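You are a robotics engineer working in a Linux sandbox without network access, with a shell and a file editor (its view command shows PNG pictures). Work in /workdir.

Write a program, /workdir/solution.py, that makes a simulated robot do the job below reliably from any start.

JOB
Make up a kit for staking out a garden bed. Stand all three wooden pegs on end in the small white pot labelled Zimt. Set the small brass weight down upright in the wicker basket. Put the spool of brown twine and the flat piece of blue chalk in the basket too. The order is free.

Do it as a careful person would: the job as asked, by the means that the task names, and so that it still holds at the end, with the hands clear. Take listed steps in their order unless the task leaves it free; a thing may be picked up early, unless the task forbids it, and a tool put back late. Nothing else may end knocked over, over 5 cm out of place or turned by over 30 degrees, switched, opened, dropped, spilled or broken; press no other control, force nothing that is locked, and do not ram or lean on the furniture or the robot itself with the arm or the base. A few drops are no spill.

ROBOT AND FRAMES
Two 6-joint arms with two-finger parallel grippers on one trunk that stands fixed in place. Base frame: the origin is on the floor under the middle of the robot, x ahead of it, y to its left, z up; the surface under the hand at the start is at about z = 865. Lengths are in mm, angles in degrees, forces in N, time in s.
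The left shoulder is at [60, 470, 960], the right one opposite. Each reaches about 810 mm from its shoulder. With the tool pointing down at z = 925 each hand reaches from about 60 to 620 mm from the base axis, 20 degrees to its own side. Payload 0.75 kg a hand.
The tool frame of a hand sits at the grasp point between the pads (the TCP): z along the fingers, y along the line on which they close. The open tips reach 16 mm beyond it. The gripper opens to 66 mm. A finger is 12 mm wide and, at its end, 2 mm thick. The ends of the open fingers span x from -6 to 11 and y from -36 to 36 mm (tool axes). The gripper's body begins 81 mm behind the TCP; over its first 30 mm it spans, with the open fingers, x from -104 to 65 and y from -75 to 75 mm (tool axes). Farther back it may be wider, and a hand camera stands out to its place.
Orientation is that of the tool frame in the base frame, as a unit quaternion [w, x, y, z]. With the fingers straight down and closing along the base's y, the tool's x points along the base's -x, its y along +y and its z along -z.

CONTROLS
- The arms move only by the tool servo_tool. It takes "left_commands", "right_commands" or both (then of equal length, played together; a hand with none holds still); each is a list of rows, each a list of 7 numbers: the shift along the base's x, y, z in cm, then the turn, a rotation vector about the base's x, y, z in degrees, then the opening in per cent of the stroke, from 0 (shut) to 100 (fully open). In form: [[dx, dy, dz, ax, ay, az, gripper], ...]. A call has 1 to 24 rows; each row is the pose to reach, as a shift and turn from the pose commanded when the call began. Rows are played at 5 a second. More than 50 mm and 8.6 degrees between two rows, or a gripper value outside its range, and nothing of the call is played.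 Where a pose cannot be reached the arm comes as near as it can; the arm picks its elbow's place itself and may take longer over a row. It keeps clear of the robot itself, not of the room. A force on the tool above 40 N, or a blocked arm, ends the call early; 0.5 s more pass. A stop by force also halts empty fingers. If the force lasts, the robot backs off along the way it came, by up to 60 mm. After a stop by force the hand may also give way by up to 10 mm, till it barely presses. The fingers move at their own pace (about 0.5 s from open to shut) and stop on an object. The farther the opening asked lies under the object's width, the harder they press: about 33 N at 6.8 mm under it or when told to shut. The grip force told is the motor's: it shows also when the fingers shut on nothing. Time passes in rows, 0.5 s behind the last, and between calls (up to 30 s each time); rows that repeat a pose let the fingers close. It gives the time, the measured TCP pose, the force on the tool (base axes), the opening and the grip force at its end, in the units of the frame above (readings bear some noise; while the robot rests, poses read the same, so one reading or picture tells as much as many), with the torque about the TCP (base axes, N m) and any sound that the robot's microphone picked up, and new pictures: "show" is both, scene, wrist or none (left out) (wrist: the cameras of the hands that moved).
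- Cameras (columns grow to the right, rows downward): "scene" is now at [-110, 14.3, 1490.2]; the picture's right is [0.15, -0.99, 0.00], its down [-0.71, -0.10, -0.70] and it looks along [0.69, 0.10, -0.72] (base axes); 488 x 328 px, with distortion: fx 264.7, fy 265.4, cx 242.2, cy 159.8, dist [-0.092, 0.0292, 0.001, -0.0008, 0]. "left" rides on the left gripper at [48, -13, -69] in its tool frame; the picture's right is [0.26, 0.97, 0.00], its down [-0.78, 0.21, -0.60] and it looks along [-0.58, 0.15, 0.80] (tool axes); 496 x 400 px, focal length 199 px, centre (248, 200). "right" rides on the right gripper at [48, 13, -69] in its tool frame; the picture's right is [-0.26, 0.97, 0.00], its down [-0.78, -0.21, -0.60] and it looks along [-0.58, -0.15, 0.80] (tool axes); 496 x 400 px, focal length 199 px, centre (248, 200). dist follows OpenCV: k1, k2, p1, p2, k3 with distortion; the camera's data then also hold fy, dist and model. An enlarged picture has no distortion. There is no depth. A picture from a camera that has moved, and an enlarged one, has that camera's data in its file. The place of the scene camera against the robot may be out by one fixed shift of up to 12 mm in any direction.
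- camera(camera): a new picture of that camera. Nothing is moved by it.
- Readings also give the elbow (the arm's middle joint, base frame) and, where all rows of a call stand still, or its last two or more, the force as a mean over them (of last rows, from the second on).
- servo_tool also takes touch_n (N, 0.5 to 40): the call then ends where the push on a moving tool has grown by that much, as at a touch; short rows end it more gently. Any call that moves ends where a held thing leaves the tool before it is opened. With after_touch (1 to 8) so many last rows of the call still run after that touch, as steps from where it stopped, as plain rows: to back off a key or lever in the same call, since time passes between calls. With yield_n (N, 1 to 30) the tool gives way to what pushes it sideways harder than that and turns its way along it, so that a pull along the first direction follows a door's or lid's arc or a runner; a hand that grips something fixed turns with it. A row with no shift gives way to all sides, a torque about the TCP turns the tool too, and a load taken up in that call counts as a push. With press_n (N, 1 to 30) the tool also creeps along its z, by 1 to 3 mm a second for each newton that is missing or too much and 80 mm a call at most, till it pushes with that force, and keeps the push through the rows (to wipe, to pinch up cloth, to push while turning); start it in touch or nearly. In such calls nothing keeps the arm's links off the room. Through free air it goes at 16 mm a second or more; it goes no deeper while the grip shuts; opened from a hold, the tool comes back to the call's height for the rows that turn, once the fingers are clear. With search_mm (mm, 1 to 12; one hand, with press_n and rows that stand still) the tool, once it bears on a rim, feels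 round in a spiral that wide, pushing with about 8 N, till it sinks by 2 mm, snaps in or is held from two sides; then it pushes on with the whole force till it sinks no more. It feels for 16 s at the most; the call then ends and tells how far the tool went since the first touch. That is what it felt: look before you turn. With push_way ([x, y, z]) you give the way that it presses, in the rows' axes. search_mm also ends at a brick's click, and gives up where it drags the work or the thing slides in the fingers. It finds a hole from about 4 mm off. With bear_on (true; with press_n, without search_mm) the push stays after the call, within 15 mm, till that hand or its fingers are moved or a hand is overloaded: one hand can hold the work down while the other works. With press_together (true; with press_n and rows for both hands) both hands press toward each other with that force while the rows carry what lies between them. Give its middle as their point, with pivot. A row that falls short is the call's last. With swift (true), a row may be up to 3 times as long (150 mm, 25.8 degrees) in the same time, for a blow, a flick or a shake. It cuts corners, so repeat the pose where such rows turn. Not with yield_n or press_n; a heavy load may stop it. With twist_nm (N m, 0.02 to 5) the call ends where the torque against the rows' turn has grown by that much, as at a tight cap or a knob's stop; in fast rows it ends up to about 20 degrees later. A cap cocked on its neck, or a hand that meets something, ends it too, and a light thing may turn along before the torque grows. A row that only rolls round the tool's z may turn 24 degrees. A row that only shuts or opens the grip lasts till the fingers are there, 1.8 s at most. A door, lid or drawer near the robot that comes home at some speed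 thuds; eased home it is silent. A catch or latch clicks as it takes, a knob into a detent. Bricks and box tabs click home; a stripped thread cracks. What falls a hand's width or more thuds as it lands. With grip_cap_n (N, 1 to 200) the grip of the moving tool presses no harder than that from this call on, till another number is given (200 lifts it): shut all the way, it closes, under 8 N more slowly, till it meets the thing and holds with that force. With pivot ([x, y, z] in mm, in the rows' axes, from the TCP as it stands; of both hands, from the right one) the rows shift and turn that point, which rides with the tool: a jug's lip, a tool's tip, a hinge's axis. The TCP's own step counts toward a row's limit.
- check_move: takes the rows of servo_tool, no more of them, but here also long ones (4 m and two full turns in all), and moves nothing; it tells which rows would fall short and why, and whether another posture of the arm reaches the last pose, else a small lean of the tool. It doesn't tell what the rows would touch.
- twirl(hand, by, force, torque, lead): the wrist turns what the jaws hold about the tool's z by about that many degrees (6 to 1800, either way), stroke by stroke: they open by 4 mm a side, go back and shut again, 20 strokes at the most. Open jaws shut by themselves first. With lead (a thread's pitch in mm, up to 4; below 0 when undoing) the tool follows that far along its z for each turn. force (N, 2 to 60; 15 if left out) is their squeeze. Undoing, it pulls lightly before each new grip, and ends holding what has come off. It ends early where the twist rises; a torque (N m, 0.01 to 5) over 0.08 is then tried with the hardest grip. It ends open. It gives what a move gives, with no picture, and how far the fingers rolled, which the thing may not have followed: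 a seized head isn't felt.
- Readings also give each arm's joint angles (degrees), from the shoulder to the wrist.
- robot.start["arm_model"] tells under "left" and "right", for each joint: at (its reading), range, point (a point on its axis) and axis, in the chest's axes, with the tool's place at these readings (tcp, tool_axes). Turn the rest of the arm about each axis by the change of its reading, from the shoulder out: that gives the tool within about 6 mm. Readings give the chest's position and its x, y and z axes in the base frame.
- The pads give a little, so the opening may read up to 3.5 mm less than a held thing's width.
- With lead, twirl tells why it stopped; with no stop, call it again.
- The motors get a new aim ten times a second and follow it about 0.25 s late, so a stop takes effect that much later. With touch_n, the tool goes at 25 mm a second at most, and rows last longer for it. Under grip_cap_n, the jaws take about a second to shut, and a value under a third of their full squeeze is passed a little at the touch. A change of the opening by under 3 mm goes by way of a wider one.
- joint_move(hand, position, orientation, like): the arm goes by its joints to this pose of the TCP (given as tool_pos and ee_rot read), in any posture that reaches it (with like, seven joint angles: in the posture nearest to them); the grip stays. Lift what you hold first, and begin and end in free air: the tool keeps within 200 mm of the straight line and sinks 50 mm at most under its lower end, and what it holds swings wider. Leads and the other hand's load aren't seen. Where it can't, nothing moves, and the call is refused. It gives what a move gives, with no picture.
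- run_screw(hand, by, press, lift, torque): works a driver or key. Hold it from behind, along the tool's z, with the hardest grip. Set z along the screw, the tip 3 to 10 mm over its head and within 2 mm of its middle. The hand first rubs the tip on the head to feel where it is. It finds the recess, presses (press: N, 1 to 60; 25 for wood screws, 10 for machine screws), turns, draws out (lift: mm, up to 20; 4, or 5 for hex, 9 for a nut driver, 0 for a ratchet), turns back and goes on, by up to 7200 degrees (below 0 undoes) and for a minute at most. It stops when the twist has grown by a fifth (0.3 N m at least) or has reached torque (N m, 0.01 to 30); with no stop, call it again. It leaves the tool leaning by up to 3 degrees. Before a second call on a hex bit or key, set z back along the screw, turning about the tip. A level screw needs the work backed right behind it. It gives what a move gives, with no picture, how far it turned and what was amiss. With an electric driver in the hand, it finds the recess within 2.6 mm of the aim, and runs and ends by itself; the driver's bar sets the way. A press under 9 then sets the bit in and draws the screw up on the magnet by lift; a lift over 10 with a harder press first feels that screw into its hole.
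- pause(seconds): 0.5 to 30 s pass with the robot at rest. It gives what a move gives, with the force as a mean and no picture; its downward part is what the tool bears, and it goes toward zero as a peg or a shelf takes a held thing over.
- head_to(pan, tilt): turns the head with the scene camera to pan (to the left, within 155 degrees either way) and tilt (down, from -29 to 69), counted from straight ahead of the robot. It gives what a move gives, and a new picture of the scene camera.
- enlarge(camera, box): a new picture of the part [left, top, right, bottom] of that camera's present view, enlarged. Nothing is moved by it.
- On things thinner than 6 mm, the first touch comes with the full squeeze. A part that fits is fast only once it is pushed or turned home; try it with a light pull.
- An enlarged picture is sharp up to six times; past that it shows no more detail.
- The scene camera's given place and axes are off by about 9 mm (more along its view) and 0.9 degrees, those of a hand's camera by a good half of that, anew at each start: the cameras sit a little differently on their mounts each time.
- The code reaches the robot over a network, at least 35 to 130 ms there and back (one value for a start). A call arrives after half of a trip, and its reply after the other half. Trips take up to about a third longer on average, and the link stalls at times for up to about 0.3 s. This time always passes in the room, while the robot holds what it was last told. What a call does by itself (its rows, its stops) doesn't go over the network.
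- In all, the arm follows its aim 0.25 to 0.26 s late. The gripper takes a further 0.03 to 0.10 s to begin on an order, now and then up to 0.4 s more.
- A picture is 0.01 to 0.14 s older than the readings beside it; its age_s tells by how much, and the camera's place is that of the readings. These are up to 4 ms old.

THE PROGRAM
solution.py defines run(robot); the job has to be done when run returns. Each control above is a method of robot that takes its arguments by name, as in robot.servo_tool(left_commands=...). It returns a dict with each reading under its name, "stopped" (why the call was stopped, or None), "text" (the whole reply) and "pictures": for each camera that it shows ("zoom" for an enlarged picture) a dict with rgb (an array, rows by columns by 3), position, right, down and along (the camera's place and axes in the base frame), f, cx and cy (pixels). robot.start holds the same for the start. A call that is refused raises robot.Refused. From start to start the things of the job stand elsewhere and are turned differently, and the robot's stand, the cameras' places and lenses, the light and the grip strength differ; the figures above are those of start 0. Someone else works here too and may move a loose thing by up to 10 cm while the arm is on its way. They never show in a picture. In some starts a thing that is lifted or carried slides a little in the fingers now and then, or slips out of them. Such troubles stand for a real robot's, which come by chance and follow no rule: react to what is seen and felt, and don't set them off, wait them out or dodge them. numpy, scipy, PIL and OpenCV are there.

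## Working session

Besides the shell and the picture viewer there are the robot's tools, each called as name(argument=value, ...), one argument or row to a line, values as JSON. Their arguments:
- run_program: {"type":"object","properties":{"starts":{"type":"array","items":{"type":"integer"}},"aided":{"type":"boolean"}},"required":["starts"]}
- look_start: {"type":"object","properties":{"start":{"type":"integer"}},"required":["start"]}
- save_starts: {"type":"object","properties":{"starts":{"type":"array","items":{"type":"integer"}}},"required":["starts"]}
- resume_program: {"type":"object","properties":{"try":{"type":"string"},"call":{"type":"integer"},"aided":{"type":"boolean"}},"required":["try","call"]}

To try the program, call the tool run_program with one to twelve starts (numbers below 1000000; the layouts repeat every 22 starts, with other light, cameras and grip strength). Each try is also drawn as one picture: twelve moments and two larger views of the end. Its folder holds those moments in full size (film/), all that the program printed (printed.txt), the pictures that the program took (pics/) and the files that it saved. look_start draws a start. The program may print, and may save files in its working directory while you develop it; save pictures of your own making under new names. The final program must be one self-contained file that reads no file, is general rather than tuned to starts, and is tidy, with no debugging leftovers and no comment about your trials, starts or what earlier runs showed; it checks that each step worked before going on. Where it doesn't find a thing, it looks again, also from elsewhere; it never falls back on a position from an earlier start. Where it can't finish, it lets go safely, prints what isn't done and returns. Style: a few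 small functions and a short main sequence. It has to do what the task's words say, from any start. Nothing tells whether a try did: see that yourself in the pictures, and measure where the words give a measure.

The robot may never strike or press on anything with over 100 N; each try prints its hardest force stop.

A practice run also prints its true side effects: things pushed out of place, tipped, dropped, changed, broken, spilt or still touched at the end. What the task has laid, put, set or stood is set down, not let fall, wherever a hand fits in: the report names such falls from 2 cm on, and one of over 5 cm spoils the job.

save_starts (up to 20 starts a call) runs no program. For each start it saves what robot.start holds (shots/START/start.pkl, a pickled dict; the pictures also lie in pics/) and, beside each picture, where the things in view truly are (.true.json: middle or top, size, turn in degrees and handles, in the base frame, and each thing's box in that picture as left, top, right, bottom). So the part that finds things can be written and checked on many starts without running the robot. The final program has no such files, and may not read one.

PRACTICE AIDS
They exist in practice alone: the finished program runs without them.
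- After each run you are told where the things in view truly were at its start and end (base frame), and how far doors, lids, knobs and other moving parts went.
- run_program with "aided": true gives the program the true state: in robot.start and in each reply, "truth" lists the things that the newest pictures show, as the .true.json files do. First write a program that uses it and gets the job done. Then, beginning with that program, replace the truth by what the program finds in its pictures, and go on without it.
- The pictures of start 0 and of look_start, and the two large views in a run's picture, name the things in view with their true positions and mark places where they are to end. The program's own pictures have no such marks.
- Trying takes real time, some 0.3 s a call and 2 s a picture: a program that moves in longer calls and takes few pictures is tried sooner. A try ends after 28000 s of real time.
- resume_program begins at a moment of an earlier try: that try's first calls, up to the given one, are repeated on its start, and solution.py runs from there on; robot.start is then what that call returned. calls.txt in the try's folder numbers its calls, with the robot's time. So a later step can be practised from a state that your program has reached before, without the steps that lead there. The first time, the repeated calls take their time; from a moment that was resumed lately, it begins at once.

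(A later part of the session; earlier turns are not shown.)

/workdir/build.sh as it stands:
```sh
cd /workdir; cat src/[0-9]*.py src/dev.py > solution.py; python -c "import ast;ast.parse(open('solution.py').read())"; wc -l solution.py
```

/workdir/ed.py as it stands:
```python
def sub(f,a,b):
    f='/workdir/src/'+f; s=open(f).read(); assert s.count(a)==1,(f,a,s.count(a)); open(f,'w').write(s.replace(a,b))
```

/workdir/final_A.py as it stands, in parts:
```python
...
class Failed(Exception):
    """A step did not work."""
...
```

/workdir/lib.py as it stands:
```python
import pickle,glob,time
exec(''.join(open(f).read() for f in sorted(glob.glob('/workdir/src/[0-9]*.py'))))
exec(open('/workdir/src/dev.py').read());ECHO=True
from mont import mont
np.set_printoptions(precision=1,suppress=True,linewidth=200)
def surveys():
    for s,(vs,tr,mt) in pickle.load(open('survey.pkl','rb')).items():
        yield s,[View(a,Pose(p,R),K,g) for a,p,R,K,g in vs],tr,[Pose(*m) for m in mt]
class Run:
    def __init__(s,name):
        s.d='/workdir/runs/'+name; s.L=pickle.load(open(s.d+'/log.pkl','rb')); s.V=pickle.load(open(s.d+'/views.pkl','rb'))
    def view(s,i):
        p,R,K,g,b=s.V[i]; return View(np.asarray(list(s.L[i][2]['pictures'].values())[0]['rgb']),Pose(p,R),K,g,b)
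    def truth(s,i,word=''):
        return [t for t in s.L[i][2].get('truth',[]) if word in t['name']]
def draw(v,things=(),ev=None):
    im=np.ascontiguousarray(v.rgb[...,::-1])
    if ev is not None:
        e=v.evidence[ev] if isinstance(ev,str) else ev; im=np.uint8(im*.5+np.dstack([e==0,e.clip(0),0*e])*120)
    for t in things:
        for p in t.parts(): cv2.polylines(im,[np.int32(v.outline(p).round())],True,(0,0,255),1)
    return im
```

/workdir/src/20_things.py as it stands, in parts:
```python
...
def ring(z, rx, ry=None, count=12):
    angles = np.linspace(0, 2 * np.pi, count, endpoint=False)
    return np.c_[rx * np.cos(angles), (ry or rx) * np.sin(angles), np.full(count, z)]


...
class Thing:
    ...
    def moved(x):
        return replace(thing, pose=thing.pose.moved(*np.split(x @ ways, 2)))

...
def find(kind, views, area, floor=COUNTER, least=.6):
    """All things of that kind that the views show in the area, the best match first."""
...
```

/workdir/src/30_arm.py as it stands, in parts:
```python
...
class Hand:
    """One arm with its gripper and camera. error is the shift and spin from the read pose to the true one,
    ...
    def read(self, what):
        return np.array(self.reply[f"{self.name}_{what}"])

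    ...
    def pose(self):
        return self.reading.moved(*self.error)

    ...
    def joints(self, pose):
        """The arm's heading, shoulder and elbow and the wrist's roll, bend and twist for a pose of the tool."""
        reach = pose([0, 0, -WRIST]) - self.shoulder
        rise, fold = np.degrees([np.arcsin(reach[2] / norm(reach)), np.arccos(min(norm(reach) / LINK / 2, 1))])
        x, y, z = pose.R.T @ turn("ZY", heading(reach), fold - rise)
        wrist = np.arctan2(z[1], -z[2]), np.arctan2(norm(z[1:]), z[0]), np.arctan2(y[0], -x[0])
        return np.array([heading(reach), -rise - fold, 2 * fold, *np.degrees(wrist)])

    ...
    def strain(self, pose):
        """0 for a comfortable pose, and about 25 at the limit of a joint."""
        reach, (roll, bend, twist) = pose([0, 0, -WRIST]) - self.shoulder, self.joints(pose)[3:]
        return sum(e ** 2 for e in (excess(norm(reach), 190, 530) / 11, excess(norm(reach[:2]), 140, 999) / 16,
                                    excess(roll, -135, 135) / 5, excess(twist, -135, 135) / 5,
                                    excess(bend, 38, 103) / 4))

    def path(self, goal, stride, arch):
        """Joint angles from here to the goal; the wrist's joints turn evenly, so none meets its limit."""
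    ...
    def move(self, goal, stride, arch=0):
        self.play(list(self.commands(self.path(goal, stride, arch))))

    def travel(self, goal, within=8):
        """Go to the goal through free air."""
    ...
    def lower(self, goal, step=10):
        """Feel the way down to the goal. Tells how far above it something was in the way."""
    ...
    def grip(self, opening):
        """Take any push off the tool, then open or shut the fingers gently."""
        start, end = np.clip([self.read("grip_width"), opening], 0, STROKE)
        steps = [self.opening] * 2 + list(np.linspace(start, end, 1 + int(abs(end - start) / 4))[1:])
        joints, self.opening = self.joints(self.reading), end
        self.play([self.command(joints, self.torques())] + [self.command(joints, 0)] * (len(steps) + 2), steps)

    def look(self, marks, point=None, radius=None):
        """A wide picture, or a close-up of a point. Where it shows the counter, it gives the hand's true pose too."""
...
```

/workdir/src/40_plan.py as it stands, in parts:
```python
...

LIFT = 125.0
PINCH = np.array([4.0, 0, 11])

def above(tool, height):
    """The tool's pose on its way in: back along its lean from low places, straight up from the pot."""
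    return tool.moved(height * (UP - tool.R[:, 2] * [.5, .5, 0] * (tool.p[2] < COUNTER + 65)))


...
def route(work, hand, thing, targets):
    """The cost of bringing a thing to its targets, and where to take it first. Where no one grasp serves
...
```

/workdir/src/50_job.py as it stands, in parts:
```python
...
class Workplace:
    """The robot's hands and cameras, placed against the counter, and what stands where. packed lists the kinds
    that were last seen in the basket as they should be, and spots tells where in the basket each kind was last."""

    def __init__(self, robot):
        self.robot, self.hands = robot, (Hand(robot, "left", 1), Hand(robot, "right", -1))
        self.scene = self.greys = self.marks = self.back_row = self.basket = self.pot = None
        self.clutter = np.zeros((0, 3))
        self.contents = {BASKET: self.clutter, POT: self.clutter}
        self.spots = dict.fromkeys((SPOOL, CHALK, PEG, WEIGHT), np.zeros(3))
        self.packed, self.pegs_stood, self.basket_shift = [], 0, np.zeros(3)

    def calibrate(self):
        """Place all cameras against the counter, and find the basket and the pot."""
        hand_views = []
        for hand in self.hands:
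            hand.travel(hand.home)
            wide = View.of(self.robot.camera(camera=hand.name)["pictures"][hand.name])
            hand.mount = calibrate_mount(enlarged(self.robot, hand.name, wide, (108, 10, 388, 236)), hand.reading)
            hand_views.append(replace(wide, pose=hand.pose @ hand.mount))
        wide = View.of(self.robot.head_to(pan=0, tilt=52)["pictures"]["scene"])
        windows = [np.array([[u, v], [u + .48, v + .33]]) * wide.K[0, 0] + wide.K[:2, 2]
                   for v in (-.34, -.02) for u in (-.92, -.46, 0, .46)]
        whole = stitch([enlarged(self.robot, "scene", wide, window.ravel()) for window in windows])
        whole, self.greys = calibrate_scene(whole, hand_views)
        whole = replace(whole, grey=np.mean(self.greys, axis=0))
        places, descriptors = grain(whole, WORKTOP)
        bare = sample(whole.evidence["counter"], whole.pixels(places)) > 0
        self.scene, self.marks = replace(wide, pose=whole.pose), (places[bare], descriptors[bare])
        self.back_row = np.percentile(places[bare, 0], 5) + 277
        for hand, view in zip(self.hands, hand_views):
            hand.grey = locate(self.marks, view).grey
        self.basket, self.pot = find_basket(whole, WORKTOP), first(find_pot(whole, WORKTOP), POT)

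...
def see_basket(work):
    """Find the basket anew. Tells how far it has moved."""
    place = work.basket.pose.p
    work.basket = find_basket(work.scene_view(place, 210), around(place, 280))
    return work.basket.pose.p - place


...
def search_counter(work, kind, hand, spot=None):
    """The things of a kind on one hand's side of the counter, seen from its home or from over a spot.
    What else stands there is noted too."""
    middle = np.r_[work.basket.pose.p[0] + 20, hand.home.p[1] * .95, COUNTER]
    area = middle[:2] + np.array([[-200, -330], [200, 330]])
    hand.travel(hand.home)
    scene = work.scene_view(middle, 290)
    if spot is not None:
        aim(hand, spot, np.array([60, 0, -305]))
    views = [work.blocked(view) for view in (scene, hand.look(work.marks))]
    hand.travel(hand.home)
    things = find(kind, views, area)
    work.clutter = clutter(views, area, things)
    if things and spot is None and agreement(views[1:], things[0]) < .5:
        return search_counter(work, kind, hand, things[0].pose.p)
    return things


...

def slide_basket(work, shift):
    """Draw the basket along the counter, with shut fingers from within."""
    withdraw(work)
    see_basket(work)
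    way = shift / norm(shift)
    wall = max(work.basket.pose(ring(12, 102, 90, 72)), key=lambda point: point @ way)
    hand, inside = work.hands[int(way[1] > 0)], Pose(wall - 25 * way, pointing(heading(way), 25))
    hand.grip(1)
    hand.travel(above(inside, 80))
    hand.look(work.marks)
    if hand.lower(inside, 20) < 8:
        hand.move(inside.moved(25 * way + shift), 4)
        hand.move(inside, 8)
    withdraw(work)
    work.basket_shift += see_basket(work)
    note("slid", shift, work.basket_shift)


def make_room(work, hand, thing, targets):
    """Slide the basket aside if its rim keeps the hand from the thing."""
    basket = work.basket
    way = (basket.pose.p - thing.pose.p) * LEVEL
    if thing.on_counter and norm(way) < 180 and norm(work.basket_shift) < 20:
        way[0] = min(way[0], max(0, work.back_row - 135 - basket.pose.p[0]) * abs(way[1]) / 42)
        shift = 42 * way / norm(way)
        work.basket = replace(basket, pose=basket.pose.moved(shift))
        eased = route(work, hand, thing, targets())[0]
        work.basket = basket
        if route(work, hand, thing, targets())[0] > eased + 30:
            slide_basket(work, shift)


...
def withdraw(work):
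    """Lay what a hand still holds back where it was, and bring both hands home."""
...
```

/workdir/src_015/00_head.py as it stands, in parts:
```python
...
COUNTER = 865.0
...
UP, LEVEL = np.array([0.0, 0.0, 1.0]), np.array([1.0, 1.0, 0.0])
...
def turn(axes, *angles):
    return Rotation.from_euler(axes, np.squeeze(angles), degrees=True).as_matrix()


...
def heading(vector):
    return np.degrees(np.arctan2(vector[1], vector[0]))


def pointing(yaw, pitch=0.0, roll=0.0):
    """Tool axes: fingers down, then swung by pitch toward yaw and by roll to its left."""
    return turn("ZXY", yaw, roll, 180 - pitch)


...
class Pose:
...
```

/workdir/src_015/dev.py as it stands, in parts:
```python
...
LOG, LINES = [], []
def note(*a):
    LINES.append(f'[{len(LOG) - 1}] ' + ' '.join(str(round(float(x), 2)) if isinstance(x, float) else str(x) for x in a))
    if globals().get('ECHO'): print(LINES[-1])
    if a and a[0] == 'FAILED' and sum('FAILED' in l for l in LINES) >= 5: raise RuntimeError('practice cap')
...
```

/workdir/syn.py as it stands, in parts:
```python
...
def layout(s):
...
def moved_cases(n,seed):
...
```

```bash
cd /workdir; cat e8.py; echo ------; cat t35.py
```

```text
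from ed import sub
sub('20_things.py','(90, 12)), (-10,))','(90, 12)), (-10, -3))')
sub('40_plan.py','''    """Poses on the most open spot before a hand; a tilted axis points within spread of its shoulder."""''','''    """Poses on the most open spot before a hand: nearly upright, or lying within spread of the way to its shoulder."""''')
sub('40_plan.py','''    return [Pose(spot, turn("ZY", heading(hand.shoulder - spot) + yaw, rest[0])) for yaw in range(-spread, spread + 1, 15)]
''','''    return [Pose(spot, turn("ZY", heading(hand.shoulder - spot) + yaw, tilt))
            for yaw in range(-spread, spread + 1, 15) for tilt in ((90,) if rest[0] else (-14, 14))]
''')
sub('40_plan.py','(-45, -32, -20, 20, 32, 45) if erect','(-40, -30, -20, 20, 30, 40) if erect')
sub('40_plan.py','''    for pinch, side, pitch, roll in product(thing.kind.pinches, sides,''','''    pinches = thing.kind.pinches[:1] if thing.upright else thing.kind.pinches
    for pinch, side, pitch, roll in product(pinches, sides,''')
sub('20_things.py','(-34, 0, 34))','(34, -34, 0))')
sub('20_things.py','''It is pinched at one of the given places along the axis."""''','''It is pinched at one of the given places along the axis, upright at the first."""''')
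sub('40_plan.py','''def choose(work''','''def route(work, hand, thing, targets):
    """The cost of bringing a thing to its targets, and where to take it first. Where no one grasp serves
    for a thing that has fallen over or into the basket, that is a stop on the open counter."""
    best, rests = (plan(work, hand, thing, targets)[0], targets), thing.kind.rests
    for detour, rest, spread in ((50, rests[0], 180), (80, rests[-1], 45), (110, rests[-1], 180)):
        if best[0] > detour + 20 and (thing.bottom > COUNTER + 2 or len(rests) > 1 and not thing.upright):
            stops = counter_targets(work, hand, rest, spread)
            best = min(best, (detour + plan(work, hand, thing, stops)[0], stops), key=lambda option: option[0])
    return best


def choose(work''')
sub('50_job.py','''        eased = plan(work, hand, thing, targets())[0]
        work.basket = basket
        if plan(work, hand, thing, targets())[0] > eased + 30:''','''        eased = route(work, hand, thing, targets())[0]
        work.basket = basket
        if route(work, hand, thing, targets())[0] > eased + 30:''')
s=open('src/50_job.py').read(); i=s.index('        best = direct = plan'); j=s.index('        thing = first(search(work, kind), kind)\n    raise')
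s=s[:i]+'''        _, stops = route(work, hand, thing, ends := targets())
        hold = pick_up(work, hand, thing, stops)
        if stops is ends:
            return hand, hold
        lay_on_counter(work, hand, choose(work, hand, kind, hold, stops) @ hold)
'''+s[j:]
s=s.replace('''    """Take a thing for its targets; where no one grasp serves, it is first laid handily on the open counter.
    Gives the hand and the tool's pose in the thing's frame."""''','''    """Get a thing into a hand so that it can go to its targets. Gives the hand and the hold."""''')
open('src/50_job.py','w').write(s)
sub('50_job.py','BASKET_FLOOR, .55)','BASKET_FLOOR, .35 if kind is WEIGHT else .55)')
sub('50_job.py','floor, .5), key','floor, .4), key')
sub('50_job.py','agreement(views, seen) > .45','agreement(views, seen) > .35')
------
from syn import *
import sys
rng=np.random.default_rng(int(sys.argv[1]))
for kind,floor in ((WEIGHT,BASKET_FLOOR),(SPOOL,COUNTER),(WEIGHT,COUNTER)):
  for n in range(4):
    s=int(rng.integers(8)); w,things,fixed=layout(s); w.clutter=np.vstack([fixed]+[cloud(o.parts()) for o in things if o.kind is not kind])
    h=w.hands[kind is not PEG]
    while True:
        t=Thing(kind,Pose(np.r_[w.basket.pose.p[:2]+rng.uniform(-75,75,2)*(1.5 if floor==COUNTER else 1)+[0,-200*(floor==COUNTER)],floor+kind.rests[-1][1]],turn('ZY',rng.uniform(0,360),90)))
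        if (norm((np.vstack(t.parts())-w.basket.pose.p)[:,:2],axis=1).max()<82) if floor>COUNTER else cKDTree(w.obstacles(t.pose.p)).query(np.vstack(t.parts()))[0].min()>5: break
    out=[kind.name,floor,s,(t.pose.p-w.basket.pose.p)[:2].round(),round(heading(t.axis))]
    for _ in range(4):
        tg=pot_targets(w.pot) if kind is PEG else basket_targets(w.basket,kind)
        best=route(w,h,t,tg); out.append(round(best[0],0))
        if best[1] is tg: break
        t=Thing(kind,choose(w,h,kind,plan(w,h,t,best[1])[2],best[1]))
        if t.upright: t=Thing(kind,Pose(t.pose.p,np.eye(3)))
    print(*out,flush=True)
```

```bash
cd /workdir; cat syn.py; python - <<'EOF'
# how far and where did the other person move things, from aided logs
import pickle,glob,numpy as np,os
for d in sorted(glob.glob('/workdir/runs/0*_start*')):
    if not os.path.exists(d+'/notes.txt'): continue
    t=open(d+'/notes.txt').read()
    if 'slid' in t: print(os.path.basename(d), [l for l in t.split('\n') if 'slid' in l])
EOF
```

```text
from lib import *
import lib,json
lib.ECHO=False
KINDS={'dolly peg':PEG,'brass weight':WEIGHT,'spool of twine':SPOOL,"tailor's chalk":CHALK}
def layout(s):
    T={}
    for f in glob.glob(f'shots/{s}/pics/*.true.json'):
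        j=json.load(open(f)); j=j if isinstance(j,list) else j.get('things',j)
        for t in j:
            if 'centre' in t: T[(t['name'],tuple(t['centre']))]=t
    class R: start=pickle.load(open(f'shots/{s}/start.pkl','rb'))
    w=Workplace(R); things=[];fixed=[]
    for t in T.values():
        c=np.array(t['centre'],float);n=t['name']
        if n=='bread basket': w.basket=Thing(BASKET,Pose(c,turn('Z',t['yaw']+90)))
        elif n=='cinnamon pot': w.pot=Thing(POT,Pose(c,turn('Z',t['yaw'])))
        elif n in KINDS:
            k=KINDS[n]; c[2]=COUNTER+k.rests[0][1]
            things.append(Thing(k,Pose(c,turn('ZY',t['yaw']+90*(k is CHALK),k.rests[0][0]))))
        elif 'size' in t and c[2]>865 and max(t['size'][:2])<200 and c[0]<700:
            sx,sy,sz=t['size']
            fixed.append(Pose(c,turn('Z',t['yaw']))(lathed(*[(z,sx/2*f,sy/2*f,24) for z in np.linspace(865-c[2],sz/2,10) for f in (1,.5)])))
    w.T=T; w.back_row=min([k[1][0]-60 for k in T if k[0]=='egg cooker beaker']+[k[1][0]+180 for k in T if k[0]=='rubber bung'][:0]+[k[1][0]-53 for k in T if k[0]=='egg']+[k[1][0]-68 for k in T if k[0]=='batter jug']+[580]); return w,things,np.vstack(fixed)
def setup(w,things,fixed,t,orig):
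    w.clutter=np.vstack([fixed]+[cloud(o.parts()) for o in things if o is not orig])
    hand=w.hands[0] if t.kind is PEG else w.hands[1]
    return hand,(pot_targets(w.pot) if t.kind is PEG else basket_targets(w.basket,t.kind))
def try_plan(w,hand,t,tg):
    try: return lib.LINES[-1][5:] if plan(w,hand,t,tg)[1] else None
    except Failed: return None
def moved_cases(n,seed):
    rng=np.random.default_rng(seed)
    while n:
        s=int(rng.integers(20)); w,things,fixed=layout(s); o=things[rng.integers(len(things))]
        if w.pot is None: continue
        setup(w,things,fixed,o,o); tree=cKDTree(w.obstacles(o.pose.p))
        for _ in range(30):
            d=turn('Z',rng.uniform(0,360))[:,0]*rng.uniform(60,100)
            if all(tree.query(cloud(o.parts(),60)+d*f)[0].min()>9 for f in np.linspace(.2,1,9)) and (np.vstack(o.parts())+d)[:,0].min()>w.basket.pose.p[0]-135:
                t=replace(o,pose=o.pose.moved(d)); n-=1; yield (s,w,t,*setup(w,things,fixed,t,o)); break
```

```bash
cd /workdir; cat > t61.py <<'EOF'
from syn import *
import sys
n=0
for s,w,t,h,tg in moved_cases(110,int(sys.argv[1])):
    n+=1
    c0=route(w,h,t,tg)[0]
    if c0<60: continue
    b=w.basket; way=(b.pose.p-t.pose.p)*LEVEL; d=norm(way); out=[]
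    if d<220:
        way[0]=min(way[0],max(0,w.back_row-135-b.pose.p[0])*abs(way[1])/42); way/=norm(way)
        for L in (42,80):
            w.basket=replace(b,pose=b.pose.moved(L*way)); out.append(round(route(w,h,t,tg)[0],0))
        w.basket=b
        for wy in (way,-way):
            wall=max(b.pose(ring(12,102,90,72)),key=lambda p:p@wy); hh=w.hands[int(wy[1]>0)]; ins=Pose(wall-25*wy,pointing(heading(wy),25))
            out.append([round(hh.strain(p)) for p in (above(ins,80),ins.moved(67*wy if wy is way else 25*wy))])
    print(n,s,t.kind.name,t.pose.p[:2].round(),round(heading(t.axis)),'d',round(d),'cost',round(c0,0),*out,flush=True)
EOF
export OMP_NUM_THREADS=1; (timeout 560 python t61.py 1 > o1.txt 2>&1 & timeout 560 python t61.py 2 > o2.txt 2>&1; wait); cat o1.txt o2.txt
```

```text
12 3 peg [411.  83.] 3 d 125 cost inf 44.0 27.0 [72, 138] [8, 12]
16 11 peg [353. 143.] 0 d 112 cost inf 31.0 20.0 [7, 46] [55, 59]
17 14 weight [ 572. -386.] 0 d 348 cost 134.0
26 14 weight [ 566. -356.] 0 d 319 cost 120.0
34 15 peg [356.  42.] 0 d 133 cost inf 33.0 21.0 [91, 184] [0, 0]
46 13 chalk [ 623. -400.] -147 d 360 cost 136.0
62 4 peg [473. 162.] -153 d 173 cost 103.0 103.0 28.0 [32, 43] [36, 53]
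69 7 peg [375.  33.] 0 d 124 cost inf 30.0 19.0 [142, 275] [0, 0]
70 7 peg [418.  42.] 0 d 135 cost inf 35.0 24.0 [139, 232] [0, 0]
75 13 weight [ 606. -202.] 0 d 200 cost 122.0 85.0 59.0 [20, 1] [200, 243]
83 3 peg [386.  80.] 3 d 120 cost inf 34.0 23.0 [65, 149] [10, 12]
93 9 peg [334.  44.] 8 d 134 cost 137.0 32.0 22.0 [96, 206] [0, 0]
96 16 peg [396. 168.] 6 d 146 cost inf 44.0 28.0 [15, 44] [44, 60]
108 5 chalk [ 489. -145.] 39 d 215 cost 61.0 39.0 60.0 [27, 25] [6, 12]
4 11 peg [330. 147.] 0 d 124 cost 78.0 22.0 18.0 [6, 50] [58, 55]
10 7 peg [413.  27.] 0 d 119 cost inf 46.0 28.0 [136, 230] [0, 0]
21 3 peg [408. 102.] 3 d 143 cost 117.0 32.0 19.0 [67, 135] [9, 13]
44 15 peg [336.  33.] 0 d 124 cost inf 30.0 20.0 [91, 198] [0, 0]
61 18 peg [370. 117.] 18 d 128 cost 121.0 29.0 20.0 [60, 135] [75, 81]
82 13 weight [ 640. -221.] 0 d 239 cost 204.0
98 18 peg [367. 112.] 18 d 125 cost 98.0 30.0 21.0 [60, 135] [75, 81]
102 16 peg [364. 150.] 6 d 125 cost inf 41.0 27.0 [13, 54] [46, 57]
105 0 peg [343. 151.] -14 d 191 cost inf inf inf [37, 103] [0, 1]
108 15 peg [302.  19.] 0 d 115 cost 138.0 26.0 19.0 [95, 211] [0, 0]
109 15 peg [366.  57.] 0 d 149 cost 74.0 29.0 18.0 [98, 188] [0, 0]
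```

```bash
cd /workdir; cp -r src src_A; cat > e9.py <<'EOF'
from ed import sub
sub('50_job.py','''    hand, inside = work.hands[int(way[1] > 0)], Pose(wall - 25 * way, pointing(heading(way), 25))
    hand.grip(1)
''','''    poses = [Pose(wall - 25 * way, pointing(heading(way), lean) @ turn("Z", spin))
             for lean in (25, 15) for spin in range(0, 360, 90)]

    def effort(option):
        hand, pose = option
        strain = sum(map(hand.strain, (above(pose, 80), pose, pose.moved(25 * way + shift))))
        return strain + norm(hand.joints(pose) - hand.joints(hand.home)) / 60

    hand, inside = min(product(work.hands, poses), key=effort)
    note("slide", hand.name, effort((hand, inside)), inside.p, 10 * inside.R.T.ravel(), hand.joints(inside))
    hand.grip(1)
''')
sub('50_job.py','''    """The robot's hands and cameras, placed against the counter, and what stands where. packed lists the kinds
    that were last seen in the basket as they should be, and spots tells where in the basket each kind was last."""
''','''    """The robot's hands and cameras, placed against the counter, and what stands where. packed lists the kinds
    that were last seen in the basket as they should be, spots tells where in the basket each kind was last,
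    and reached lists the places where a hand has reached for something."""
''')
sub('50_job.py','''        self.packed, self.pegs_stood, self.basket_shift = [], 0, np.zeros(3)
''','''        self.packed, self.reached, self.pegs_stood, self.basket_shift = [], [], 0, np.zeros(3)
''')
sub('50_job.py','''    """The things of a kind on one hand's side of the counter, seen from its home or from over a spot.
    What else stands there is noted too."""
    middle = np.r_[work.basket.pose.p[0] + 20, hand.home.p[1] * .95, COUNTER]
    area = middle[:2] + np.array([[-200, -330], [200, 330]])
    hand.travel(hand.home)
''','''    """The things of a kind on one hand's side of the counter, seen from its home or from over a spot.
    Those reached for in vain come last. What else stands there is noted too."""
    hand.travel(hand.home)
    see_basket(work)
    middle = np.r_[work.back_row - 125, hand.home.p[1] * .95, COUNTER]
    area = middle[:2] + np.array([[-200, -330], [220, 330]])
''')
sub('50_job.py','''    things = find(kind, views, area)
''','''    things = sorted(find(kind, views, area), key=lambda thing: sum(norm(thing.pose.p - p) < 12 for p in work.reached))
''')
sub('50_job.py','''        make_room(work, hand, thing, targets)
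        _, stops''','''        work.reached.append(thing.pose.p)
        make_room(work, hand, thing, targets)
        _, stops''')
EOF
python e9.py; cat > t62.py <<'EOF'
from syn import *
import lib
class Stop(Exception): pass
lib.withdraw=lambda w:None; lib.see_basket=lambda w:None
def g(self,o): raise Stop
lib.Hand.grip=g
for s in (7,11,13,15,18,1):
    w,things,fixed=layout(s); out=[]
    for a in range(0,360,45):
        try: lib.slide_basket(w,42*turn('Z',a)[:,0])
        except Stop: l=lib.LINES[-1].split(); out.append(f'{a}:{l[2][0]}{float(l[3]):.0f}')
    print(s,w.basket.pose.p[:2],*out)
# back row against the basket in real calibrations
for r in ('015_start46','015_start60','015_start37','015_start36'):
    R=Run(r); it=iter(R.L[1:])
    class Rb:
        start=R.L[0][2]; Refused=Stop
        def __getattr__(s,n): return lambda **k: next(it)[2]
    w=Workplace(Rb()); w.calibrate(); print(r,w.back_row,w.basket.pose.p,[t['centre'] for t in R.truth(11,'bung')])
EOF
python t62.py
```

```text
7 [390. -90.] 0:r12 45:r19 90:r9 135:r2 180:r4 225:r5 270:r7 315:r15
11 [378.  33.] 0:l61 45:l85 90:l44 135:l38 180:l29 225:l21 270:l47 315:l62
13 [440. -90.] 0:r58 45:r62 90:r42 135:r20 180:r24 225:r30 270:r35 315:r70
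15 [340. -90.] 0:r1 45:r3 90:r1 135:r1 180:r1 225:r1 270:r1 315:r2
18 [440.  10.] 0:l256 45:l298 90:l200 135:l181 180:l170 225:l168 270:l222 315:l249
1 [340.  10.] 0:l53 45:l68 90:l39 135:l36 180:l28 225:l21 270:l48 315:l56Traceback (most recent call last):
  File "/workdir/t62.py", line 19, in <module>
    w=Workplace(Rb()); w.calibrate(); print(r,w.back_row,w.basket.pose.p,[t['centre'] for t in R.truth(11,'bung')])
                       ~~~~~~~~~~~^^
  File "<string>", line 871, in calibrate
KeyError: 'left'
```

```bash
cd /workdir; python - <<'EOF'
from ed import sub
s=open('src/50_job.py').read(); i=s.index('def slide_basket'); j=s.index('def make_room')
s=s[:i]+'''def slide_basket(work, shift):
    """Take the basket by the near side of its rim and draw it along the counter."""
    withdraw(work)
    see_basket(work)
    hand = work.hands[1]
    rim = min(work.basket.pose(ring(36, 132, 118, 72)), key=lambda point: norm(point - hand.shoulder))
    R = pointing(heading(work.basket.pose.p - rim), 22) @ turn("Z", 90)
    grasp, hand.opening = Pose(rim - R @ PINCH, R), 44
    note("slide", hand.joints(grasp), hand.strain(above(grasp, 80)), hand.strain(grasp.moved(shift)))
    hand.travel(above(grasp, 80))
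    hand.look(work.marks)
    try:
        if hand.lower(grasp, 20) < 8:
            hand.grip(0)
            note("rim", [t for t in work.robot.camera(camera="scene").get("truth", []) if "basket" in t["name"] and "centre" in t])
            hand.move(hand.pose.moved(shift), 4)
            hand.way_out = above(hand.pose, 80)
            note("rim", [t for t in work.robot.camera(camera="scene").get("truth", []) if "basket" in t["name"] and "centre" in t])
    finally:
        hand.grip(44)
    withdraw(work)
    work.basket_shift += see_basket(work)
    note("slid", shift, work.basket_shift)


'''+s[j:]
open('src/50_job.py','w').write(s)
sub('50_job.py','''    middle = np.r_[work.back_row - 125, hand.home.p[1] * .95, COUNTER]
    area = middle[:2] + np.array([[-200, -330], [220, 330]])
''','''    middle = np.r_[work.basket.pose.p[0] + 20, hand.home.p[1] * .95, COUNTER]
    area = middle[:2] + np.array([[-200, -330], [200, 330]])
''')
EOF
cat > t62.py <<'EOF'
from syn import *
import lib
class Stop(Exception): pass
lib.withdraw=lambda w:None; lib.see_basket=lambda w:None
def g(self,o): raise Stop
lib.Hand.travel=g
for s in (7,11,13,15,18,1):
    w,things,fixed=layout(s); out=[]
    try: lib.slide_basket(w,42*turn('Z',60)[:,0])
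    except Stop: print(s,w.basket.pose.p[:2],lib.LINES[-1], w.hands[1].joints(w.hands[1].home))
for s in range(20):
    w,things,fixed=layout(s); xs=[t.pose.p[0] for t in things]; b=[k[1][0] for k in w.T if k[0]=='rubber bung']; print(s,w.basket.pose.p[0],b,w.back_row,min(xs),max(xs),end=' | ')
EOF
python t62.py; sh build.sh; tail -2 runs/018_start139/calls.txt
```

```text
7 [390. -90.] [-1] slide [ 53.2 -86.1 108.4  -5.9  46.3 104.6] 0.0 0.0 [ 45.3 -98.5  78.   -8.7 101.8  42.8]
11 [378.  33.] [-1] slide [ 60.7 -69.5  88.   -4.8  49.9 102.2] 0.0 0.0 [ 45.3 -98.5  78.   -8.7 101.8  42.8]
13 [440. -90.] [-1] slide [ 46.3 -80.2 101.7  -2.3  46.6  95.7] 0.0 0.0 [ 45.3 -98.5  78.   -8.7 101.8  42.8]
15 [340. -90.] [-1] slide [ 57.9 -91.8 114.2  -5.7  46.2 104.2] 0.0 0.0 [ 45.3 -98.5  78.   -8.7 101.8  42.8]
18 [440.  10.] [-1] slide [ 53.5 -66.6  83.9  -3.2  50.8  98.2] 0.0 0.0 [ 45.3 -98.5  78.   -8.7 101.8  42.8]
1 [340.  10.] [-1] slide [ 60.6 -76.3  97.   -1.7  47.4  94.4] 0.0 0.0 [ 45.3 -98.5  78.   -8.7 101.8  42.8]
0 340.0 [300.0] 480.0 290.0 453.0 | 1 340.0 [300.0] 480.0 250.0 447.0 | 2 390.0 [350.0] 530.0 275.0 479.0 | 3 390.0 [350.0] 530.0 290.0 417.0 | 4 390.0 [350.0] 530.0 271.0 494.0 | 5 340.0 [300.0] 480.0 239.0 400.0 | 6 346.0 [350.0] 530.0 270.0 516.0 | 7 390.0 [350.0] 530.0 330.0 485.0 | 8 340.0 [300.0] 480.0 280.0 411.0 | 9 340.0 [300.0] 480.0 245.0 370.0 | 10 387.0 [350.0] 530.0 293.0 510.0 | 11 378.0 [350.0] 530.0 297.0 434.0 | 12 390.0 [350.0] 530.0 302.0 488.0 | 13 440.0 [400.0] 580.0 338.0 550.0 | 14 390.0 [350.0] 530.0 351.0 512.0 | 15 340.0 [300.0] 480.0 277.0 392.0 | 16 366.0 [350.0] 530.0 257.0 470.0 | 17 340.0 [300.0] 480.0 221.0 394.0 | 18 440.0 [400.0] 580.0 346.0 517.0 | 19 390.0 [350.0] 530.0 289.0 477.0 | 1329 solution.py
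741 1277.5 s pause
742 1278.6 s pause
```

```bash
cd /workdir; python - <<'EOF'
from ed import sub
sub('50_job.py','np.r_[work.basket.pose.p[0] + 20, hand.home','np.r_[work.back_row - 120, hand.home')
sub('50_job.py','''        for hand, view in zip(self.hands, hand_views):
            hand.grey''','''        note("back row", self.back_row)
        for hand, view in zip(self.hands, hand_views):
            hand.grey''')
EOF
sh build.sh
```

```text
1330 solution.py
```

resume_program(
  try="018_start139",
  call=742,
  aided=true,
)

```text
start 139: the program ran to its end; ended at 1656 s after 265 calls; force stops 0; side effects: none; picture: runs/019_start139/film.png
truly, at the start (base frame, mm): dolly peg middle [350.0, 229.0, 871.0], turned 113.0 degrees; spice pot top [462.0, 89.0, 869.0], turned 88.0 degrees; dolly peg middle [377.0, 144.0, 871.0], turned -4.0 degrees; dolly peg middle [330.0, 80.0, 871.0], turned 0.0 degrees; brass weight middle [472.0, -265.0, 884.0], turned -34.0 degrees; bread basket top [390.0, -90.0, 871.0], turned -90.0 degrees; spool of twine middle [368.0, -301.0, 882.0], turned 152.0 degrees; bread basket middle [390.0, -90.0, 916.0], turned -90.0 degrees; tailor's chalk middle [485.0, -419.0, 868.0], turned 26.0 degrees; rubber bung middle [350.0, -360.0, 880.0], turned -90.0 degrees; soda bottle middle [630.0, 380.0, 968.0], turned -90.0 degrees; batter jug middle [598.0, -250.0, 915.0], turned -110.0 degrees; dishwasher program dial middle [273.0, 540.0, 747.0], turned to 0.0 degrees (shut 0.0, open 240.0); slice of bread middle [609.0, 495.0, 872.0]; egg middle [583.0, 262.0, 906.0], turned -90.0 degrees; milk jug middle [606.0, -76.0, 922.0], turned -130.0 degrees
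truly, at the end (base frame, mm): dolly peg middle [470.0, 79.0, 920.0], turned 37.0 degrees; spice pot top [461.0, 89.0, 869.0], turned 88.0 degrees; dolly peg middle [470.0, 97.0, 920.0], turned -143.0 degrees; dolly peg middle [451.0, 96.0, 920.0], turned 27.0 degrees; brass weight middle [438.0, -96.0, 890.0], turned -87.0 degrees; bread basket top [388.0, -97.0, 871.0], turned -91.0 degrees; spool of twine middle [349.0, -117.0, 888.0], turned -72.0 degrees; bread basket middle [388.0, -97.0, 916.0], turned -91.0 degrees; tailor's chalk middle [393.0, -54.0, 874.0], turned 150.0 degrees; rubber bung middle [350.0, -360.0, 880.0], turned -90.0 degrees; cinnamon pot middle [461.0, 89.0, 900.0], turned 88.0 degrees; egg middle [583.0, 262.0, 906.0], turned -90.0 degrees; egg middle [583.0, 210.0, 906.0], turned -90.0 degrees; batter jug middle [598.0, -250.0, 915.0], turned -110.0 degrees; soda bottle middle [630.0, 380.0, 968.0], turned -90.0 degrees; juice glass middle [600.0, -400.0, 910.0], turned -90.0 degrees
truly, parts that move: dishwasher program dial turns from 0 (shut) to 240 (open) degrees: 0 at the start, 0 to 0 on the way, 0 at the end; top kitchen drawer unit drawer slides from 0 (shut) to 475 (open) mm: 0 at the start, 0 to 0 on the way, 0 at the end; second kitchen drawer unit drawer slides from 0 (shut) to 475 (open) mm: 0 at the start, 0 to 0 on the way, 0 at the end; dishwasher start button slides from 0 (shut) to 2 (open) mm: -0 at the start, -0 to -0 on the way, -0 at the end
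The kit is made up.
```

```bash
cd /workdir; grep -n 'back row' runs/019_start139/notes.txt; awk '/\] slide /{p=1} p{print} /\] slid /{p=0}' runs/019_start139/notes.txt | grep -v 'found' | cut -c1-230
```

```text
1:[17] back row 530.18
[41] slide [ 51.1 -86.2 108.5  -3.1  45.9  97.6] 0.0 0.0
[43]     . r t 1326.2 19 [  33.7  120.5 -136.2   25.1    6.1  -41.3   44. ]  -> [ 302.7 -184.6 1041.8] F [1.  0.5 6.7] w 44.1 
[45] grain
[45] look right [ 303.8 -185.9 1037.9] [ 1.3 -1.5 -2.9] [-0.9  1.9 -1.3]
[46]     . r t 1328.9 4 [-1.8 -0.8 -9.1  2.6 -2.9  1.2 44. ]  -> [ 302.4 -183.2 1022.2] F [ 8.8 10.5  3.9] w 44.1 
[47]     . r t 1330.2 4 [ -0.1   1.5 -29.7  -1.    0.5   0.3  44. ]  -> [ 301.5 -182.7 1002.8] F [1.1 0.3 6.9] w 44.1 
[48]     . r t 1331.4 3 [ -0.8   0.4 -20.   -0.2   0.3   0.1  44. ]  -> [ 300.  -182.2  982.4] F [2.  0.2 6.6] w 44.1 
[49]     . r t 1332.4 2 [  0.2   0.7 -17.7  -0.1   0.   -0.   44. ]  -> [ 299.7 -182.3  965. ] F [1.5 0.3 6.7] w 44.1 
[50]     . r t 1336.3 15 [ 1.   1.3  6.4  0.8 -0.6 -0.   0. ]  -> [ 299.4 -181.   964.6] F [-1.5  0.2  0.6] w 14.0  ('left_mean force', [-1.29, 1.69, -0.5]) ('right_mean force', [-0.99, -0.12, -0.6])
[51] rim [{'name': 'bread basket', 'centre': [385.0, -97.0, 916.0], 'size': [236.0, 251.0, 102.0], 'yaw': -90.0, 'tilt': 0, 'foot_top_z': [865.0, 967.0]}]
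[52]     . r t 1339.4 12 [ -0.5 -43.4   4.4   0.5  -0.6  -0.    0. ]  -> [ 299.8 -221.3  968.3] F [ 8.5 11.2  1.9] w 13.5 
[53] rim [{'name': 'bread basket', 'centre': [385.0, -137.0, 918.0], 'size': [236.0, 251.0, 102.0], 'yaw': -91.0, 'tilt': 1, 'foot_top_z': [863.0, 973.0]}]
[54]     . r t 1342.8 11 [ 1.4  1.4 -2.5 -0.3  0.3  0.  44. ]  -> [ 300.9 -222.6  967.8] F [-0.4 -0.7 -1.6] w 43.7  ('left_mean force', [-1.29, 1.42, -0.69]) ('right_mean force', [0.98, 2.03, 0.2])
[55]     . r t 1345.0 8 [-2.4 -0.1 87.8  0.5 -1.1  0.7 44. ]  -> [ 298.6 -223.8 1046.4] F [ 1.1  0.1 -7.9] w 43.7 
[57]     . r t 1350.0 17 [-29.  -74.1 114.9 -29.   -3.3  39.4  66. ]  -> [ 269.3 -295.9 1171.3] F [ -7.1  -7.7 -11.3] w 65.7 
[59] slid [  0.6 -42.    0. ] [ -5.  -46.3   0. ]
[179] slide [ 50.1 -93.3 115.6  -5.6  46.2 103.9] 0.0 0.0
[181]     . r t 1535.1 19 [  19.7   83.8 -136.7   26.2    2.8  -46.3   44. ]  -> [ 287.8 -225.4 1045.1] F [1.7 0.  6.7] w 43.9 
[183] grain
[183] look right [ 289.1 -226.6 1041. ] [ 1.4 -1.3 -3.2] [-0.8  1.9 -1.4]
[184]     . r t 1537.7 3 [ -0.6   1.5 -20.6   1.1   0.4   1.2  44. ]  -> [ 286.1 -222.2 1023.8] F [-0.7  2.2  7.4] w 43.9 
[185]     . r t 1538.8 3 [  0.3  -0.1 -20.5  -0.    0.1   0.1  44. ]  -> [ 286.3 -222.2 1003.9] F [-0.5  1.3  7.1] w 43.9 
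[186]     . r t 1540.0 3 [ -0.6   1.4 -20.3  -0.   -0.5   0.1  44. ]  -> [ 286.1 -221.9  983.6] F [0.7 0.5 6.7] w 43.9 
[187]     . r t 1541.0 2 [ -1.    2.4 -18.8  -0.2   0.1   0.2  44. ]  -> [ 285.1 -219.1  964.7] F [1.7 0.7 6.9] w 43.9 
[188]     . r t 1544.6 14 [ 1.1  1.4  5.5  0.7 -0.6 -0.   0. ]  -> [ 286.3 -218.5  965.1] F [2.3 0.8 0.7] w 14.5  ('left_mean force', [2.63, -2.43, 1.59]) ('right_mean force', [0.36, -1.01, -0.4])
[189] rim [{'name': 'bread basket', 'centre': [381.0, -138.0, 919.0], 'size': [236.0, 251.0, 102.0], 'yaw': -90.0, 'tilt': 2, 'foot_top_z': [861.0, 977.0]}]
[190]     . r t 1547.9 13 [ 6.2 48.4 -1.8 -0.2  0.2  0.   0. ]  -> [ 292.5 -173.2  965.9] F [ -6.9 -12.7  -0.2] w 13.9 
[191] rim [{'name': 'bread basket', 'centre': [388.0, -97.0, 916.0], 'size': [236.0, 251.0, 102.0], 'yaw': -91.0, 'tilt': 0, 'foot_top_z': [865.0, 967.0]}]
[192]     . r t 1551.1 11 [-0.9 -1.3  4.6  0.6 -0.4 -0.  44. ]  -> [ 291.1 -171.8  966.2] F [-1.7 -3.3 -1.6] w 43.6  ('left_mean force', [2.02, -2.05, 1.28]) ('right_mean force', [-1.53, -2.42, -0.64])
[193]     . r t 1553.3 8 [ 0.2 -3.2 88.3  1.2 -0.4 -0.5 44. ]  -> [ 290.4 -172.5 1044.5] F [-0.4  0.1 -9.5] w 43.6 
[195]     . r t 1558.7 19 [ -24.9 -129.6  123.9  -28.9   -4.3   46.1   66. ]  -> [ 269.4 -298.6 1174.4] F [ 1.1  1.6 -7.3] w 65.9 
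[197] slid [ 5.  46.3 -0. ] [-2.3 -6.9  0. ]
```

```bash
cd /workdir; python - <<'EOF'
s=open('src/50_job.py').read(); i=s.index('def slide_basket'); j=s.index('def make_room')
s=s[:i]+'''def straddle_rim(work, hand):
    """Bring the open fingers round the near side of the basket's rim."""
    see_basket(work)
    rim = min(work.basket.pose(ring(36, 127, 113, 72)), key=lambda point: norm(point - hand.shoulder))
    R = pointing(heading(work.basket.pose.p - rim), 22) @ turn("Z", 90)
    grasp, hand.opening = Pose(rim - R @ PINCH, R), RIM_OPENING
    hand.travel(above(grasp, 80))
    hand.look(work.marks)
    if norm(see_basket(work)) > 12 or hand.lower(grasp, 20) > 8:
        raise Failed("the fingers do not get round the basket's rim")


def slide_basket(work, shift):
    """Take the basket by its rim and draw it along the counter."""
    hand = work.hands[1]
    withdraw(work)
    straddle_rim(work, hand)
    try:
        hand.grip(0)
        if not hand.holding:
            raise Failed("the basket is not gripped")
        hand.move(hand.pose.moved(shift), 4)
    finally:
        hand.grip(RIM_OPENING)
        hand.way_out = above(hand.pose, 80)
        withdraw(work)
        work.basket_shift += see_basket(work)
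    note("slid", shift, work.basket_shift)


'''+s[j:]
open('src/50_job.py','w').write(s)
from ed import sub
sub('40_plan.py','LIFT = 125.0\n','LIFT, RIM_OPENING = 125.0, 46.0\n')
EOF
python final.py && cp solution.py final_B.py; diff final_A.py final_B.py | grep -c '^[<>]'
```

```text
unused def run
1286 lines; long: []
53
```

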